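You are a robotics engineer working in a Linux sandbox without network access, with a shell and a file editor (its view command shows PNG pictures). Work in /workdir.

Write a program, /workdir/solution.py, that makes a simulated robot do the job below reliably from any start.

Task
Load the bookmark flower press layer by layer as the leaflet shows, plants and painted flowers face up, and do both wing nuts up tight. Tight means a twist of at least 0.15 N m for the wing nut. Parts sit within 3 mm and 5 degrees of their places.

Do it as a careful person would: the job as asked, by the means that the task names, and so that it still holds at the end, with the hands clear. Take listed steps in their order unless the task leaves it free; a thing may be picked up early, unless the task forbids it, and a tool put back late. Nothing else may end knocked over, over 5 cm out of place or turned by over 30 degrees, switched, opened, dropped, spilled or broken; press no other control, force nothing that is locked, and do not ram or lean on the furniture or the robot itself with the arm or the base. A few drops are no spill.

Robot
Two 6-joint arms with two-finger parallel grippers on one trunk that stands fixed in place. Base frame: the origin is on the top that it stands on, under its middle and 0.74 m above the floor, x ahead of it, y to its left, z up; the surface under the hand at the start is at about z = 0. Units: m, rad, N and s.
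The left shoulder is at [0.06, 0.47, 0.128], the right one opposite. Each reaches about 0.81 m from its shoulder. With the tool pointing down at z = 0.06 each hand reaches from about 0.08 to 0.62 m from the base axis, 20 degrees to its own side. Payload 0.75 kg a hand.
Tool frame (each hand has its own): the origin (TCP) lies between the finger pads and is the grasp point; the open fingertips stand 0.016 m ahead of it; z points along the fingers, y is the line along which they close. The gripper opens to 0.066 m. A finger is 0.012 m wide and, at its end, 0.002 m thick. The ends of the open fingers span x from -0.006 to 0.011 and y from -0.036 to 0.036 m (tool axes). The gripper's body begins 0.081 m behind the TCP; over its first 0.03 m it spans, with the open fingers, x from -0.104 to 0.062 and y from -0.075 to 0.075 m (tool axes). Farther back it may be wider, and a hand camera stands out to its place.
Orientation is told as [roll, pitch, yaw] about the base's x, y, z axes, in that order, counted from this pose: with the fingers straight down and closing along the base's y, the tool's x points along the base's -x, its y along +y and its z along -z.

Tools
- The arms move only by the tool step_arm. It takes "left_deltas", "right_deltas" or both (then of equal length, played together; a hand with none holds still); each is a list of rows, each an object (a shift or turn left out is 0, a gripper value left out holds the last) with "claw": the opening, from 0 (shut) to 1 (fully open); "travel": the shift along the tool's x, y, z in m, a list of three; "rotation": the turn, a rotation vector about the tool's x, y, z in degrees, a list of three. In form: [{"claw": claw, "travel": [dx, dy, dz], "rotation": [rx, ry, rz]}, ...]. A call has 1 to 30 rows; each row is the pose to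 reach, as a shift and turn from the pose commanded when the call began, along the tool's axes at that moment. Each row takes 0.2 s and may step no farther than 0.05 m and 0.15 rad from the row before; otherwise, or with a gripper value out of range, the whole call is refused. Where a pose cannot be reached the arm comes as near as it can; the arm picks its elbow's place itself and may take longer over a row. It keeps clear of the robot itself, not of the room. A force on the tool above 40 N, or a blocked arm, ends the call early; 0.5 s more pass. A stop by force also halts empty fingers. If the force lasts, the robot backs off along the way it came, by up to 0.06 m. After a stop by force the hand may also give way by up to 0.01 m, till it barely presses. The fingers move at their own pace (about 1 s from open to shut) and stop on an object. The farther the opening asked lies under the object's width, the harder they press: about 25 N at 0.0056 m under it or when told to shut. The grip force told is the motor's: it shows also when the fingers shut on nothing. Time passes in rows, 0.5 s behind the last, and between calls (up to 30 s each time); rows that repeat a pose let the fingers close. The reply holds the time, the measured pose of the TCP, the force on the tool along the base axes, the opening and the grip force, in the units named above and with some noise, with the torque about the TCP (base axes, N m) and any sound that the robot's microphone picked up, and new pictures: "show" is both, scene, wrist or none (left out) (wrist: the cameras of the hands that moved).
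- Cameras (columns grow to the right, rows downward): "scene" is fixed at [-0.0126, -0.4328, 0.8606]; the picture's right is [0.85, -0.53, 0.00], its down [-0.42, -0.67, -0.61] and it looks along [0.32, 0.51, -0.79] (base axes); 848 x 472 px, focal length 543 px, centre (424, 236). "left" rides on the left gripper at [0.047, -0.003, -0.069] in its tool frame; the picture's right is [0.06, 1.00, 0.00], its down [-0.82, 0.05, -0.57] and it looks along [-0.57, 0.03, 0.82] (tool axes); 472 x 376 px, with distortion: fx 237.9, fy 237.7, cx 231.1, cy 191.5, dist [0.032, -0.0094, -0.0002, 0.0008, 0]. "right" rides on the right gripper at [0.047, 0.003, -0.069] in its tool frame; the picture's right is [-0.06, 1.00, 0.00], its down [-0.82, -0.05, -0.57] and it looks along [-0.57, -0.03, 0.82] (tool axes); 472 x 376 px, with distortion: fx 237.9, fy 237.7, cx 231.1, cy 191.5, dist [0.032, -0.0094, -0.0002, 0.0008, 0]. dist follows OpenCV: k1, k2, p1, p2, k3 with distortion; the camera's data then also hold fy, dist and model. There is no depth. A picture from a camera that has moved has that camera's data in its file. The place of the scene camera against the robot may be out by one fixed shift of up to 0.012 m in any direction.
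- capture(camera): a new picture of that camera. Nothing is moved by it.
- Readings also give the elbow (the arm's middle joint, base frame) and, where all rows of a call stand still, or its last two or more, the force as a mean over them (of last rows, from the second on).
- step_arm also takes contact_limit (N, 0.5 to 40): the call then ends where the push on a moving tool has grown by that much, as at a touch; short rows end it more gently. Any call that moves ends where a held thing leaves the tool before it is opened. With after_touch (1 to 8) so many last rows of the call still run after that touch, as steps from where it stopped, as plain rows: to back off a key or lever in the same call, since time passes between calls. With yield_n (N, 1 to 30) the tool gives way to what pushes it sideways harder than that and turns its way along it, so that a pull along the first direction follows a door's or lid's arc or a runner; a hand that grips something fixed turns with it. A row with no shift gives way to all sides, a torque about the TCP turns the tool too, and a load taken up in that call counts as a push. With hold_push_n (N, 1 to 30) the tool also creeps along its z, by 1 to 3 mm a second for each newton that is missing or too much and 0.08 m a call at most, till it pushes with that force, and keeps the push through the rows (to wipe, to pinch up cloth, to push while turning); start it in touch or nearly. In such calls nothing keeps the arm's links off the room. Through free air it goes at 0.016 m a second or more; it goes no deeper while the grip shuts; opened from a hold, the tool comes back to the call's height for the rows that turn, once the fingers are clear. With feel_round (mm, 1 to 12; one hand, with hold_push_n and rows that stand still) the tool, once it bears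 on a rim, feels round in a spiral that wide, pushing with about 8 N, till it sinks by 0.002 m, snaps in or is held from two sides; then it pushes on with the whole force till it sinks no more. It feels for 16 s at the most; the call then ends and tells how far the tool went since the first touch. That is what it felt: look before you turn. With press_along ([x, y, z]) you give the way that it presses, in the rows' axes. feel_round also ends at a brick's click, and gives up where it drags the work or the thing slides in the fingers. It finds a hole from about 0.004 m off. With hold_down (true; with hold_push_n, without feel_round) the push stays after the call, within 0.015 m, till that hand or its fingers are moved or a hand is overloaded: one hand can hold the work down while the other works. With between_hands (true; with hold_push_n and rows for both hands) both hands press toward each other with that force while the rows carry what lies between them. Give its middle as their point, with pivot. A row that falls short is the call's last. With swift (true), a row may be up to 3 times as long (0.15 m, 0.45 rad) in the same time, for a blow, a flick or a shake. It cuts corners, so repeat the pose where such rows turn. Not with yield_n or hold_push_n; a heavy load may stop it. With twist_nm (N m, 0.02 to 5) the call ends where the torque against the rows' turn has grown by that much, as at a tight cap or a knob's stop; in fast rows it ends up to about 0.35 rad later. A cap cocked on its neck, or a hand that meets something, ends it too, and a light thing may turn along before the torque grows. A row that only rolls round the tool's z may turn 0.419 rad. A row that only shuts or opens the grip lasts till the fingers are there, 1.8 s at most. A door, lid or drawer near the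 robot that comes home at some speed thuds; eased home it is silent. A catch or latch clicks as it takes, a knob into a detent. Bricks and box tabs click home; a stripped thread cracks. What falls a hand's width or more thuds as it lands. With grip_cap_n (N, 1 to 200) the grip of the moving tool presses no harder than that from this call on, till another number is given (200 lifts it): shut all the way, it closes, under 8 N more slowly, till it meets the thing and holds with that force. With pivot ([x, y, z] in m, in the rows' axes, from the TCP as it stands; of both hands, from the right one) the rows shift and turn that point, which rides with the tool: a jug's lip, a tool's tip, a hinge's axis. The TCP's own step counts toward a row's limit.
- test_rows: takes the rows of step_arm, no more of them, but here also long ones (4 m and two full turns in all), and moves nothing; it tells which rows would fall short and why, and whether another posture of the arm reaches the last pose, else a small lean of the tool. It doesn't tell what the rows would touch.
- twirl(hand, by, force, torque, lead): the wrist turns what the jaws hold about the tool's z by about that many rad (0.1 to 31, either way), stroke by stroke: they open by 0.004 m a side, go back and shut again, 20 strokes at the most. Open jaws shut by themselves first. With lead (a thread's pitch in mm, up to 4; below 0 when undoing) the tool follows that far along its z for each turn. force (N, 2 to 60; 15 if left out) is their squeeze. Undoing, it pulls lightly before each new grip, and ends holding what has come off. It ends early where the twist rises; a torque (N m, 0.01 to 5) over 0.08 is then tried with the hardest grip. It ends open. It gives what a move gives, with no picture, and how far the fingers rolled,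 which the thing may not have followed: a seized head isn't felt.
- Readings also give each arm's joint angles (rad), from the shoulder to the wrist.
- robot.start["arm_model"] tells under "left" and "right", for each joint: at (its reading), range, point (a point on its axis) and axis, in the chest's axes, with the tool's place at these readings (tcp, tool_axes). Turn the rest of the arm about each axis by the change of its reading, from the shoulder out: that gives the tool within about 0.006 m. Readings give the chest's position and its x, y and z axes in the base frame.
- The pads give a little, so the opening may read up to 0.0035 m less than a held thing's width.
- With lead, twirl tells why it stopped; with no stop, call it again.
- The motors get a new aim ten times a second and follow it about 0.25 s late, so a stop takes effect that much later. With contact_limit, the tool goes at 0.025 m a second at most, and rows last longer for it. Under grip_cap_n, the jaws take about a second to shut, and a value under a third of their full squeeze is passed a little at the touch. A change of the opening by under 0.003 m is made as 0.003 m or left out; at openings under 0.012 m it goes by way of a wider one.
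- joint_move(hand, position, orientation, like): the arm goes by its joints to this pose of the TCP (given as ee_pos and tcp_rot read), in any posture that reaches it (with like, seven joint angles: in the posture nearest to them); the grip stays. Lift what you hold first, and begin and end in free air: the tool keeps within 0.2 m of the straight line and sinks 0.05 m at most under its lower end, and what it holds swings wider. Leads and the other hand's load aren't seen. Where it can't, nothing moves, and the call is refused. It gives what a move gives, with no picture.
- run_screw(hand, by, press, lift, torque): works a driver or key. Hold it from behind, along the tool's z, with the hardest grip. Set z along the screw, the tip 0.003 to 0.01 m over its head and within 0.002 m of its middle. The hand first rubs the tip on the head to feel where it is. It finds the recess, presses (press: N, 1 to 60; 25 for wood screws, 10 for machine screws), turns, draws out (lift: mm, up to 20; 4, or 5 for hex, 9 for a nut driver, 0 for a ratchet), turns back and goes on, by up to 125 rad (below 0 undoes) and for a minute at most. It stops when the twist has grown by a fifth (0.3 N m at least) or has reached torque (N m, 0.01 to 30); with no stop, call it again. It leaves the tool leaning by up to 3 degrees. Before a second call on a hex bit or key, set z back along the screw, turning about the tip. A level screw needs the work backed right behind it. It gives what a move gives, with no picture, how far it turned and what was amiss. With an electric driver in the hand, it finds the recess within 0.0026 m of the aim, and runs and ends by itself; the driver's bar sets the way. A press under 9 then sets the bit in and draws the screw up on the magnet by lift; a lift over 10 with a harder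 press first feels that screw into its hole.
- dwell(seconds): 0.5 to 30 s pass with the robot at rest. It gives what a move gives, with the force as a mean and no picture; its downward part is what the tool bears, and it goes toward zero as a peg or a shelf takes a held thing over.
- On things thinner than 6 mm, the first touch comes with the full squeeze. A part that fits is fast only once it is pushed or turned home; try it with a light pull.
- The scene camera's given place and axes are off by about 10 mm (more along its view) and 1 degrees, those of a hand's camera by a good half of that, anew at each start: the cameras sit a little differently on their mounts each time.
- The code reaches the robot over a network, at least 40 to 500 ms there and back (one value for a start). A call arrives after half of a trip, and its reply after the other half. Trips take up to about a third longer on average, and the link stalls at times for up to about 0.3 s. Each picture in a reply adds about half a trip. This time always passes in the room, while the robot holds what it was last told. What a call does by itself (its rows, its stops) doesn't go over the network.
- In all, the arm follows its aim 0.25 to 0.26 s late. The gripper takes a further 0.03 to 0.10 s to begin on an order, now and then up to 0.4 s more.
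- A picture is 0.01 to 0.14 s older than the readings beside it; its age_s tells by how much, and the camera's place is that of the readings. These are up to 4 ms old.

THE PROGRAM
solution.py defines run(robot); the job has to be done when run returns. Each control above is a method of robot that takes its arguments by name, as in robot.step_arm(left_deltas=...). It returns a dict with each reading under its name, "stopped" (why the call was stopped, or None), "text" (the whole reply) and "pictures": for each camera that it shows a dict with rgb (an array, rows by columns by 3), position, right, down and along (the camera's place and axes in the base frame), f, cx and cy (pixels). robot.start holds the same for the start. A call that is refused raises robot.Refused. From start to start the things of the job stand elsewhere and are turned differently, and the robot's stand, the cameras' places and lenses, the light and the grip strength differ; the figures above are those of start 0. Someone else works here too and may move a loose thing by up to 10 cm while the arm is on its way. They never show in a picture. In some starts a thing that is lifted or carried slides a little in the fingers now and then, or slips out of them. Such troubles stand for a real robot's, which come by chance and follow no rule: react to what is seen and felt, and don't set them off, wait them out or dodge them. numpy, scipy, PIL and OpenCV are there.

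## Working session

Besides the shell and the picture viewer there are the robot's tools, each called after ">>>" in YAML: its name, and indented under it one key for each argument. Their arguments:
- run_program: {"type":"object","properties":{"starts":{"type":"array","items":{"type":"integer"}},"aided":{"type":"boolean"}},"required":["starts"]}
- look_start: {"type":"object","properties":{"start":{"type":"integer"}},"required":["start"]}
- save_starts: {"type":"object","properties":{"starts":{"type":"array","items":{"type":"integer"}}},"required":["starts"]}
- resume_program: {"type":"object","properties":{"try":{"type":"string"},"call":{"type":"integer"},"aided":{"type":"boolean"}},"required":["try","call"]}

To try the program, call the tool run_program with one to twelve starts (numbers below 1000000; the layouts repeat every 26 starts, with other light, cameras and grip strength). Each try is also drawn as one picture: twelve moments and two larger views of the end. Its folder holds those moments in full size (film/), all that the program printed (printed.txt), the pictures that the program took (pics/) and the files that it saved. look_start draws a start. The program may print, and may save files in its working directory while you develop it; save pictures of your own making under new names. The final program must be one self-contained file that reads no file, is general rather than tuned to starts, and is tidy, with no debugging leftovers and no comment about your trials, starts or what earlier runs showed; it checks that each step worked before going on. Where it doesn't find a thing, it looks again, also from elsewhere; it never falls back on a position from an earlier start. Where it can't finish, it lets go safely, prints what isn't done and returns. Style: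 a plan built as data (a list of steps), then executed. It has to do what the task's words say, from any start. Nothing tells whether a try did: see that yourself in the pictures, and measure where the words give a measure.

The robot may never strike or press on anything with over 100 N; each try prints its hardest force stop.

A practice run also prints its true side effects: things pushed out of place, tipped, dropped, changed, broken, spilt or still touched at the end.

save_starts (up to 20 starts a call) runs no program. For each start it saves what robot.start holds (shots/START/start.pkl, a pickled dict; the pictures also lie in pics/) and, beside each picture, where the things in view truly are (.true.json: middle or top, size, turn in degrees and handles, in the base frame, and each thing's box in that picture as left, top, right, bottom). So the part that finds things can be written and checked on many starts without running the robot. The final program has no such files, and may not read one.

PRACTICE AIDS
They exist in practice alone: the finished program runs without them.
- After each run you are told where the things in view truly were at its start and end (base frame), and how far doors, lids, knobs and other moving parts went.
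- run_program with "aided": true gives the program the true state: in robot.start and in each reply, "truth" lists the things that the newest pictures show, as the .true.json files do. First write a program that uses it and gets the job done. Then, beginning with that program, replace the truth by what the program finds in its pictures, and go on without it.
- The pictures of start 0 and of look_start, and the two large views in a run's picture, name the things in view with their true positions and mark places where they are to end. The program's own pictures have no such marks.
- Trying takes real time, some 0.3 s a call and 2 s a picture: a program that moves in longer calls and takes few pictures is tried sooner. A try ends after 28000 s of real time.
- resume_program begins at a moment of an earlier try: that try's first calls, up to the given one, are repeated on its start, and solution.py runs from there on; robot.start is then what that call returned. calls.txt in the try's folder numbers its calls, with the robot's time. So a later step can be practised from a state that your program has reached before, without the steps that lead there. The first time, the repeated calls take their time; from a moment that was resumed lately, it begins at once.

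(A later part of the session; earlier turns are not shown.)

```bash
cd /workdir; cat src/a_geom.py src/b_view.py src/d_edges.py
```

```text
import copy
import itertools
import os
import pickle

import cv2
import numpy as np
from scipy import ndimage
from scipy.spatial.transform import Rotation


# ---------------------------------------------------------------- geometry

TOOL_DOWN = np.diag([-1.0, 1.0, -1.0])
FULL_GAP = 0.066
TIP = 0.016


def unit(v):
    v = np.asarray(v, float)
    return v / np.maximum(np.linalg.norm(v, axis=-1, keepdims=True), 1e-12)


def turn(vector):
    return Rotation.from_rotvec(vector).as_matrix()


def turn_of(matrix):
    return Rotation.from_matrix(matrix[:3, :3]).as_rotvec()


def frame(rotation=None, origin=(0.0, 0.0, 0.0)):
    pose = np.eye(4)
    if rotation is not None:
        pose[:3, :3] = rotation
    pose[:3, 3] = origin
    return pose


def flat_frame(x, y, z, yaw):
    return frame(turn([0.0, 0.0, yaw]), (x, y, z))


def shifted(pose, shift):
    return frame(pose[:3, :3], pose[:3, 3] + shift)


def inverse(pose):
    return frame(pose[:3, :3].T, -pose[:3, :3].T @ pose[:3, 3])


def apply(pose, points):
    return np.asarray(points, float) @ pose[:3, :3].T + pose[:3, 3]


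def nudged(pose, change):
    """The pose shifted by change[:3] and turned about its own origin by change[3:], in the outer axes."""
    return frame(turn(change[3:]) @ pose[:3, :3], pose[:3, 3] + change[:3])


def difference(pose, other):
    """The change that nudges other into pose."""
    return np.r_[pose[:3, 3] - other[:3, 3], turn_of(pose[:3, :3] @ other[:3, :3].T)]


def yaw_of(pose):
    return float(np.arctan2(pose[1, 0], pose[0, 0]))


def wrap(angle, period=2 * np.pi):
    return (angle + period / 2) % period - period / 2


def angle_between(a, b):
    return float(np.arccos(np.clip(unit(a) @ unit(b), -1.0, 1.0)))


def robust_fit(residuals, state, update, steps, scales, prior=None):
    """Gauss-Newton with a Cauchy loss; gives the state and its covariance.

    residuals(state) are the errors, update(state, change) moves the state, steps are small
    changes for the derivatives, scales are the loss widths of the successive rounds and
    prior(state) gives further errors, which are not made robust.
    """
    size = len(steps)
    normal = np.eye(size)
    for scale in scales:
        nearby = [update(state, change) for change in np.diag(steps)]
        error = residuals(state)
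        slope = np.stack([residuals(s) - error for s in nearby], 1) / steps
        weight = 1.0 / (1.0 + (error / scale) ** 2)
        normal = slope.T @ (slope * weight[:, None]) + 1e-9 * np.eye(size)
        pull = slope.T @ (weight * error)
        if prior is not None:
            error = prior(state)
            slope = np.stack([prior(s) - error for s in nearby], 1) / steps
            normal += slope.T @ slope
            pull += slope.T @ error
        state = update(state, -np.linalg.solve(normal, pull))
    return state, np.linalg.inv(normal)


POSE_STEPS = np.array([1e-5, 1e-5, 1e-5, 1e-4, 1e-4, 1e-4])


class Chain:
    """Kinematics of one arm, in the base frame."""

    JOINTS = [0, 1, 3, 4, 5, 6]

    def __init__(self, model, chest):
        self.home = np.array(model['at'])[self.JOINTS]
        self.limits = np.array(model['range'])[self.JOINTS]
        self.points = apply(chest, np.array(model['point'])[self.JOINTS])
        self.axes = unit(np.array(model['axis'])[self.JOINTS]) @ chest[:3, :3].T
        axes = Rotation.from_matrix(np.array(model['tool_axes']).T).as_matrix()
        self.tool = chest @ frame(axes, model['tcp'])

    def links(self, joints):
        """The tool's pose, and a point and the direction of each joint's axis."""
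        moved, lines = np.eye(4), []
        for point, axis, rotation in zip(self.points, self.axes, turn(self.axes * (joints - self.home)[:, None])):
            lines.append((apply(moved, point), moved[:3, :3] @ axis))
            moved = moved @ frame(rotation, point - rotation @ point)
        return (moved @ self.tool, *np.array(lines).transpose(1, 0, 2))

    def forward(self, joints):
        return self.links(joints)[0]

    def solve(self, target, joints):
        """The joints for a tool pose, searched from the given ones; None where there are none."""
        joints = np.array(joints, float)
        for _ in range(60):
            pose, points, axes = self.links(joints)
            slope = np.hstack([np.cross(axes, pose[:3, 3] - points), axes]).T
            error = difference(target, pose)
            if np.abs(error).max() < 2e-6:
                return joints
            change = slope.T @ np.linalg.solve(slope @ slope.T + 1e-6 * np.eye(6), error)
            joints += change * min(1.0, 0.35 / np.abs(change).max())
            joints[:5] = np.clip(joints[:5], self.limits[:5, 0], self.limits[:5, 1])
        return None


# ---------------------------------------------------------------- pictures

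class View:
    """One picture with its lens; pose is the camera's frame (right, down, along) on the mat."""

    def __init__(self, picture, tint=(1.0, 1.0, 1.0)):
        self.rgb = np.minimum(np.asarray(picture['rgb'])[..., :3] / tint, 255 / max(tint)).astype(np.float32)
        self.height, self.width = self.rgb.shape[:2]
        self.focal = np.array([picture['f'], picture.get('fy', picture['f'])], float)
        self.centre = np.array([picture['cx'], picture['cy']], float) - 0.5
        self.dist = np.array(picture.get('dist', np.zeros(5)), float)
        axes = np.array([picture['right'], picture['down'], picture['along']], float).T
        self.told = frame(Rotation.from_matrix(axes).as_matrix(), picture['position'])
        self.pose = self.told
        self.hidden = np.zeros((self.height, self.width), np.uint8)

    def copy(self):
        twin = copy.copy(self)
        twin.hidden = self.hidden.copy()
        return twin

    def _distort(self, xy):
        k1, k2, p1, p2, k3 = self.dist
        x, y = xy[..., 0], xy[..., 1]
        r2 = np.minimum(x * x + y * y, 2.5)
        gain = 1 + r2 * (k1 + r2 * (k2 + r2 * k3))
        return np.stack([x * gain + 2 * p1 * x * y + p2 * (r2 + 2 * x * x),
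                         y * gain + p1 * (r2 + 2 * y * y) + 2 * p2 * x * y], -1)

    def pixels(self, points):
        """Where points given in the camera's frame show."""
        points = np.asarray(points, float)
        return self._distort(points[..., :2] / np.maximum(points[..., 2:], 1e-3)) * self.focal + self.centre

    def project(self, points):
        return self.pixels(apply(inverse(self.pose), points))

    def rays(self, pixels):
        """Directions in the camera's frame, with a depth of one."""
        seen = (np.asarray(pixels, float) - self.centre) / self.focal
        xy = seen.copy()
        for _ in range(5):
            xy += seen - self._distort(xy)
        return np.concatenate([xy, np.ones_like(xy[..., :1])], -1)

    def on_level(self, pixels, z):
        rays = self.rays(pixels) @ self.pose[:3, :3].T
        return self.pose[:3, 3] + rays * (z - self.pose[2, 3]) / np.minimum(rays[..., 2:], -1e-3)

    def inside(self, pixels, margin=2):
        return ((pixels >= margin) & (pixels <= [self.width - 1 - margin, self.height - 1 - margin])).all(-1)

    def clear(self, pixels):
        """Which pixels lie in the picture and are not hidden."""
        at = np.clip(np.round(pixels), 0, [self.width - 1, self.height - 1]).astype(int)
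        return self.inside(pixels) & (self.hidden[at[..., 1], at[..., 0]] == 0)

    def hide(self, outline, margin=3):
        corners = np.round(np.clip(outline, -3000, 3000)).astype(np.int32)
        cv2.fillPoly(self.hidden, [corners], 1)
        cv2.polylines(self.hidden, [corners], True, 1, 2 * margin)


def sample(image, pixels):
    """Bilinear reading of an image at pixel places of any shape."""
    where = [pixels[..., 1], pixels[..., 0]]
    if image.ndim == 2:
        return ndimage.map_coordinates(image, where, output=np.float32, order=1, mode='nearest')
    return np.stack([sample(image[..., k], pixels) for k in range(image.shape[2])], -1)


def blueness(rgb):
    return (rgb[..., 2] - rgb[..., 0]) / (rgb[..., 2] + rgb[..., 0] + 20.0)


def is_mat(rgb):
    return (blueness(rgb) > 0.2) & (rgb[..., 2] > 1.1 * rgb[..., 1]) & (rgb[..., 1] > 1.15 * rgb[..., 0])


def is_table(rgb):
    return (rgb[..., 1] > 1.07 * rgb[..., 0]) & (rgb[..., 1] > 1.0 * rgb[..., 2]) & (rgb[..., 2] > 0.75 * rgb[..., 1])


def colour_cast(picture):
    """By what factors a camera tints red, green and blue, told by the table's pale green."""
    red, green, blue = np.asarray(picture['rgb'], float)[..., :3].reshape(-1, 3).T
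    table = (red > 0.6 * green) & (red < 0.92 * green) & (blue > 0.65 * green) & (blue < 1.03 * green)
    table &= (green > 70) & (green < 250)
    if table.sum() < 2000:
        return np.ones(3)
    ratios = np.median(np.c_[red, green, blue][table] / green[table, None], 0)
    return np.clip(ratios / [0.8, 1.0, 0.88], 0.88, 1.12)


def line_points(view):
    """Points on the mat's thin pale lines, with the direction across the line at each."""
    image = view.rgb[..., 0] + 0.5 * view.rgb[..., 1]
    dx, dy, dxx, dxy, dyy = (ndimage.gaussian_filter(image, 1.2, order=order)
                             for order in ((0, 1), (1, 0), (0, 2), (1, 1), (2, 0)))
    bend = (dxx + dyy) / 2 - np.hypot((dxx - dyy) / 2, dxy)
    rows, cols = np.nonzero(bend < -1.3)
    at = rows, cols
    angle = 0.5 * np.arctan2(2 * dxy[at], dxx[at] - dyy[at]) + np.pi / 2
    across = np.stack([np.cos(angle), np.sin(angle)], 1)
    offset = -(dx[at] * across[:, 0] + dy[at] * across[:, 1]) / bend[at]
    points = np.stack([cols, rows], 1) + offset[:, None] * across
    keep = (np.abs(offset) < 0.55) & view.inside(points, 4) & (dxx[at] + dyy[at] - bend[at] > 0.4 * bend[at])
    points, across = points[keep], across[keep]
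    soft = cv2.GaussianBlur(view.rgb, (0, 0), 0.8)
    one, two = sample(soft, points + 4 * across), sample(soft, points - 4 * across)
    keep = (np.minimum(blueness(one), blueness(two)) > 0.17) & (np.minimum(one[:, 2], two[:, 2]) > 35)
    keep &= np.abs(one[:, 2] - two[:, 2]) < 0.12 * (one[:, 2] + two[:, 2])
    return points[keep], across[keep]


# ---------------------------------------------------------------- fitting outlines

def normals_in(view, pose, points, along, outward):
    """Pixels of outline points (pose: the thing in the camera's frame) and the outward normals there."""
    pixels = view.pixels(apply(pose, points))
    tangent = unit(view.pixels(apply(pose, points + 1e-4 * along)) - pixels)
    normals = tangent[:, ::-1] * [1, -1]
    side = ((view.pixels(apply(pose, points + 1e-4 * outward)) - pixels) * normals).sum(1)
    return pixels, normals * np.where(side < 0, -1, 1)[:, None]


def find_edges(image, pixels, normals, reach, inner=None, outer=None):
    """The sharpest edge along each normal, and its steepness.

    In a grey image only rises count. inner(colours) and outer(colours) weigh an edge by what lies next to it.
    """
    offsets = np.arange(-reach - 3.0, reach + 3.01, 0.5)
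    profile = sample(image, pixels[:, None] + offsets[None, :, None] * normals[:, None])
    rise = 2 * ndimage.gaussian_filter1d(profile, 1.2, axis=1, order=1)
    if image.ndim == 3:
        rise = np.linalg.norm(rise, axis=2) / np.sqrt(3)
    peaks = (rise[:, 5:-5] >= rise[:, 4:-6]) & (rise[:, 5:-5] >= rise[:, 6:-4])
    worth = peaks * rise[:, 5:-5] * (1 - 0.5 * (offsets[5:-5] / (reach + 1)) ** 2)
    if inner is not None:
        worth = worth * inner(profile[:, :-10])
    if outer is not None:
        worth = worth * outer(profile[:, 10:])
    rows, best = np.arange(len(worth)), worth.argmax(1) + 5
    before, peak, after = rise[rows, best - 1], rise[rows, best], rise[rows, best + 1]
    between = np.clip((after - before) / np.maximum(2 * (2 * peak - before - after), 1e-6), -0.5, 0.5)
    return pixels + (offsets[best] + 0.5 * between)[:, None] * normals, worth.max(1)


def finger_outline(gap, side):
    """The corners of one finger's outline as its camera sees it, in the tool's frame."""
    corners = np.array([[0.01395, 0.01558, -0.014], [0.0083, 0.001, 0.016], [0.0083, 0.0, 0.016],
                        [-0.0019, 0.0, 0.016], [-0.01593, 0.00393, -0.024]])
    corners[:, 1] = (corners[:, 1] + gap / 2) * side
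    return corners


def finger_edges(gap, side):
    corners = finger_outline(gap, side)
    points, along, outward = [], [], []
    for start, count, out in ((0, 14, (1, 0, 0)), (2, 10, (0, -side, 0)), (3, 16, (0, -side, 0))):
        run = corners[start + 1] - corners[start]
        points.append(corners[start] + np.outer(np.linspace(0.15, 0.85, count), run))
        along.append(np.tile(unit(run), (count, 1)))
        outward.append(np.tile(out, (count, 1)))
    return [np.vstack(part).astype(float) for part in (points, along, outward)]


def hide_fingers(view, mount, gap):
    for side in (-1, 1):
        corners = finger_outline(gap, side)
        top = corners[1] + np.outer(np.linspace(2.4, 0, 8), corners[0] - corners[1])
        bottom = corners[3] + np.outer(np.linspace(0, 2.4, 8), corners[4] - corners[3])
        pixels = view.pixels(apply(inverse(mount), np.vstack([top, corners[2], bottom])))
        view.hide(np.vstack([pixels, [view.centre + [side * 900, 900]]]))


def fit_mount(shots, told):
    """The camera's true frame in the tool's, from (view, finger gap) pairs; its covariance; the share that fits."""
    spread = np.array([0.008, 0.008, 0.012, 0.012, 0.012, 0.012])
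    models = [(view, finger_edges(gap, side)) for view, gap in shots for side in (-1, 1)]

    def fitted(mount, found, width):
        def errors(pose):
            return np.concatenate([((view.pixels(apply(inverse(pose), model[0])) - spots) * normals).sum(1)[good]
                                   for (view, model), (spots, normals, good) in zip(models, found)])
        mount, cover = robust_fit(errors, mount, nudged, POSE_STEPS, width, lambda p: difference(p, told) / spread)
        return mount, cover, errors(mount)

    found = []
    shifts = np.stack(np.meshgrid(np.arange(-70, 71, 2), np.arange(-70, 71, 2)), -1).reshape(-1, 1, 2)
    for view, model in models:
        pixels, normals = normals_in(view, inverse(told), *model)
        light = np.clip(cv2.GaussianBlur(view.rgb.max(2), (0, 0), 1.0), 45, 85)
        score = (sample(light, pixels + shifts + 3 * normals) - sample(light, pixels + shifts - 3 * normals)).sum(1)
        found.append((pixels + shifts[score.argmax()], normals, np.ones(len(pixels), bool)))
    mount, cover, error = fitted(told, found, [50, 20, 8, 4])
    for reach in (6, 4, 2, 2):
        found = []
        for view, model in models:
            pixels, normals = normals_in(view, inverse(mount), *model)
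            light = view.rgb.max(2)
            spots, rise = find_edges(np.minimum(light, 95) if reach > 2 else light, pixels, normals, reach)
            found.append((spots, normals, (rise > 6) & view.inside(spots)))
        mount, cover, error = fitted(mount, found, [reach / 4] * 2)
    return mount, cover, float((np.abs(error) < 0.8).sum()) / (40 * len(models))


def fit_outline(views, shape, guess, spread, reaches=(10, 6, 3, 2, 1.5), axes=None):
    """The pose of a shape, the share of its visible outline that fits, and the covariance.

    spread says how far the guess may be out, along and about the given axes (the mat's, if left out).
    """
    basis = np.kron(np.eye(2), np.eye(3) if axes is None else axes[:3, :3])
    pose, cover, error, shown = guess, np.diag(np.square(spread)), np.zeros(0), 0
    for reach in reaches:
        found = [shape.find(view, pose, reach) for view in views]
        weights = np.concatenate([part[3] for part in found])
        shown = len(weights)
        if np.count_nonzero(weights) < 10:
            return pose, 0.0, cover

        def errors(state):
            return weights * np.concatenate([((view.project(apply(state, points)) - spots) * normals).sum(1)
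                                             for view, (points, spots, normals, _) in zip(views, found)])
        pose, cover = robust_fit(errors, pose, nudged, POSE_STEPS, [reach / 3, reach / 4],
                                 lambda p: difference(p, guess) @ basis / spread)
        error = errors(pose)[weights > 0] / np.sqrt(weights[weights > 0])
    return pose, float((np.abs(error) < 0.8).sum()) / max(shown, 30), cover


def circle(count):
    """Unit vectors round the z axis, and the directions along the circle at them."""
    angle = np.linspace(0, 2 * np.pi, count, endpoint=False)
    ring = np.stack([np.cos(angle), np.sin(angle), 0 * angle], 1)
    return ring, np.cross([0, 0, 1.0], ring)


NO_EDGES = (np.zeros((0, 3)), np.zeros((0, 2)), np.zeros((0, 2)), np.zeros(0))


class Flat:
    """A flat part with holes. Its frame: the middle of the top face, x along it, z up."""

    half, height, holes = np.zeros(2), 0.0, np.zeros((1, 3))

    def corners(self):
        return np.array([[x * self.half[0], y * self.half[1], z] for z in (0, -self.height)
                         for x, y in ((-1, -1), (1, -1), (1, 1), (-1, 1))])

    @property
    def box(self):
        return np.r_[-self.half, -self.height], np.r_[self.half, 0.0]

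    def mouths(self):
        """Where the bolts go in."""
        return self.holes - [0, 0, self.height]

    def rim(self, eye, points, along, outward):
        """Edge points with their weights; a wall that shows too narrow to be told apart counts by its middle."""
        sight = eye - points
        depth = np.linalg.norm(np.cross(sight, along), axis=1) * np.linalg.norm(sight, axis=1)
        wall = self.height * (sight * outward).sum(1) / depth
        narrow = (wall > 0) & (wall < 0.008)
        return points - np.outer(narrow, [0, 0, self.height / 2]), along, outward, np.where(wall < 0.001, 1.0, 0.4)

    def hide(self, view, pose, margin=3):
        corners = self.corners()
        points = apply(pose, (corners[:, None, None] + (corners[:, None] - corners[:, None, None])
                              * np.linspace(0, 1, 7)[:, None]).reshape(-1, 3))
        points = points[apply(inverse(view.pose), points)[:, 2] > 0.015]
        if len(points) > 2:
            view.hide(cv2.convexHull(view.project(points).astype(np.float32))[:, 0], margin)

    def find(self, view, pose, reach):
        """The outline points that show, where their edges are found, the normals, and weights (0: no edge)."""
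        seen = inverse(view.pose) @ pose
        face = view.pixels(apply(seen, self.face()))
        points, along, outward, weight = self.edges(inverse(seen)[:3, 3])
        pixels, normals = normals_in(view, seen, points, along, outward)
        shown = view.clear(pixels + 2 * normals) & view.clear(pixels - 2 * normals)
        shown &= apply(seen, points)[:, 2] > 0.02
        if view.clear(face).sum() < 12 or shown.sum() < 12:
            return NO_EDGES
        colour = np.median(sample(view.rgb, face[view.clear(face)]), 0)

        def like_top(colours):
            tint = np.linalg.norm(unit(colours + 10) - unit(colour + 10), axis=-1)
            shade = np.minimum(colours.sum(-1) / (colour.sum() + 1), 0.85) / 0.85
            return np.exp(-(tint / 0.12) ** 2) * shade ** 3

        spots, rise = find_edges(view.rgb, pixels[shown], normals[shown], reach, like_top)
        return points[shown], spots, normals[shown], weight[shown] * np.clip(rise / 12, 0, 1) * (rise > 3)


class Slab(Flat):
    """A board or a sheet."""

    def __init__(self, length, width, height, drilled=True):
        self.half = np.array([length, width]) / 2
        self.height = height
        self.holes = np.array([[-HOLE_SPAN / 2, 0, 0], [HOLE_SPAN / 2, 0, 0]])
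        self.drilled = drilled

    def face(self):
        x, y = np.meshgrid(np.linspace(-0.92, 0.92, 60), np.linspace(-0.85, 0.85, 15))
        return np.stack([x.ravel() * self.half[0], y.ravel() * self.half[1], 0 * x.ravel()], 1)

    def edges(self, eye):
        """Outline points seen from eye: places, directions along and outward, and how sharply each is defined."""
        parts = []
        for axis, count in ((0, 16), (1, 44)):
            for sign in (-1, 1):
                along, outward = np.eye(3)[1 - axis], sign * np.eye(3)[axis]
                points = np.outer(np.linspace(-1, 1, count) * (self.half[1 - axis] - 0.004), along)
                points += outward * self.half[axis]
                parts.append(self.rim(eye, points, np.tile(along, (count, 1)), np.tile(outward, (count, 1))))
        ring, along = circle(20)
        for hole in self.holes if self.drilled else ():
            parts.append((hole + HOLE_RADIUS * ring, along, -ring, np.ones(20)))
        return [np.concatenate(part) for part in zip(*parts)]


class Washer(Flat):
    half, height, bore = np.array([0.01, 0.01]), 0.002, 0.0035

    def __init__(self, drilled=True):
        self.drilled = drilled

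    def face(self):
        return np.vstack([radius * circle(24)[0] for radius in (0.0055, 0.008)])

    def edges(self, eye):
        ring, along = circle(48)
        parts = [self.rim(eye, self.half[0] * ring, along, ring)]
        if self.drilled:
            parts.append((self.bore * ring[::2], along[::2], -ring[::2], np.ones(24)))
        return [np.concatenate(part) for part in zip(*parts)]


HOLE_SPAN = 0.166
HOLE_RADIUS = 0.0038
STRIP = Slab(0.19, 0.054, 0.004)
BOARD = Slab(0.2, 0.058, 0.012)
BASE = Slab(0.2, 0.058, 0.014, drilled=False)
WASHER = Washer()
THREADED_BOARD = Slab(0.2, 0.058, 0.012, drilled=False)
THREADED_WASHER = Washer(drilled=False)
BASE_TOP = MAT_TOP + BASE.height
BOLT_TOP = 0.068


def greyness(rgb):
    return np.exp(-((rgb.max(-1) - rgb.min(-1)) / (rgb.max(-1) + 10) / 0.2) ** 2)


class Bolts:
    """The bright upper parts of both bolts, in the frame of the base; a bolt with a washer is told by the washer."""

    RADIUS, TIP_RADIUS, CHAMFER, BRIGHT_FROM = 0.003, 0.0021, 0.0009, 0.044

    def __init__(self, stack_top, washers=()):
        self.washers = {end: [end * HOLE_SPAN / 2, 0, stack_top + WASHER.height - BASE_TOP] for end in washers}
        self.heights = np.arange(BOLT_TOP - 0.0015, max(stack_top + 0.002, self.BRIGHT_FROM), -0.0012) - BASE_TOP
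        self.tips = BASE.holes + [0, 0, BOLT_TOP - BASE_TOP]

    def shafts(self):
        return BASE.holes[:, None] + np.outer(self.heights, [0, 0, 1.0])

    def find(self, view, pose, reach):
        seen = inverse(view.pose) @ pose
        eye, parts = inverse(seen)[:3, 3], [NO_EDGES]
        ring, along = circle(24)
        for place in self.washers.values():
            points, spots, normals, weights = THREADED_WASHER.find(view, pose @ frame(None, place), reach)
            parts.append((points + place, spots, normals, 0.5 * weights))
        for end, tip, shaft in zip((-1, 1), self.tips, self.shafts()):
            depth = apply(seen, tip)[2]
            if depth < 0.03 or end in self.washers:
                continue
            radius = view.focal[0] * self.RADIUS / depth
            side = unit(np.cross([0, 0, 1.0], eye - tip))
            outward = np.repeat([side, -side], len(shaft), 0)
            lines = [(np.vstack([shaft, shaft]) + self.RADIUS * outward, np.tile([0, 0, 1.0], (len(outward), 1)),
                      outward, view.rgb, greyness, min(reach, radius))]
            if radius > 3.5:
                away = ring @ (tip - eye) / (eye - tip)[2]
                far = away > 0.3 * away.max()
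                crest = np.where(away[:, None] > 1, self.TIP_RADIUS * ring, self.RADIUS * ring - [0, 0, self.CHAMFER])
                lines.append((tip + crest[far], along[far], ring[far], view.rgb, greyness, min(reach, 0.5 * radius)))
                lines.append((tip + self.TIP_RADIUS * ring[~far], along[~far], ring[~far], -view.rgb.min(2), None,
                              min(reach, 0.3 * radius)))
            for points, run, out, image, inner, span in lines:
                pixels, normals = normals_in(view, seen, points, run, out)
                shown = view.clear(pixels + 2 * normals) & view.clear(pixels - 2 * normals)
                if shown.any():
                    spots, rise = find_edges(image, pixels[shown], normals[shown], np.ceil(2 * span) / 2, inner)
                    parts.append((points[shown], spots, normals[shown], np.clip(rise / 12, 0, 1) * (rise > 3)))
        return [np.concatenate(part) for part in zip(*parts)]
```

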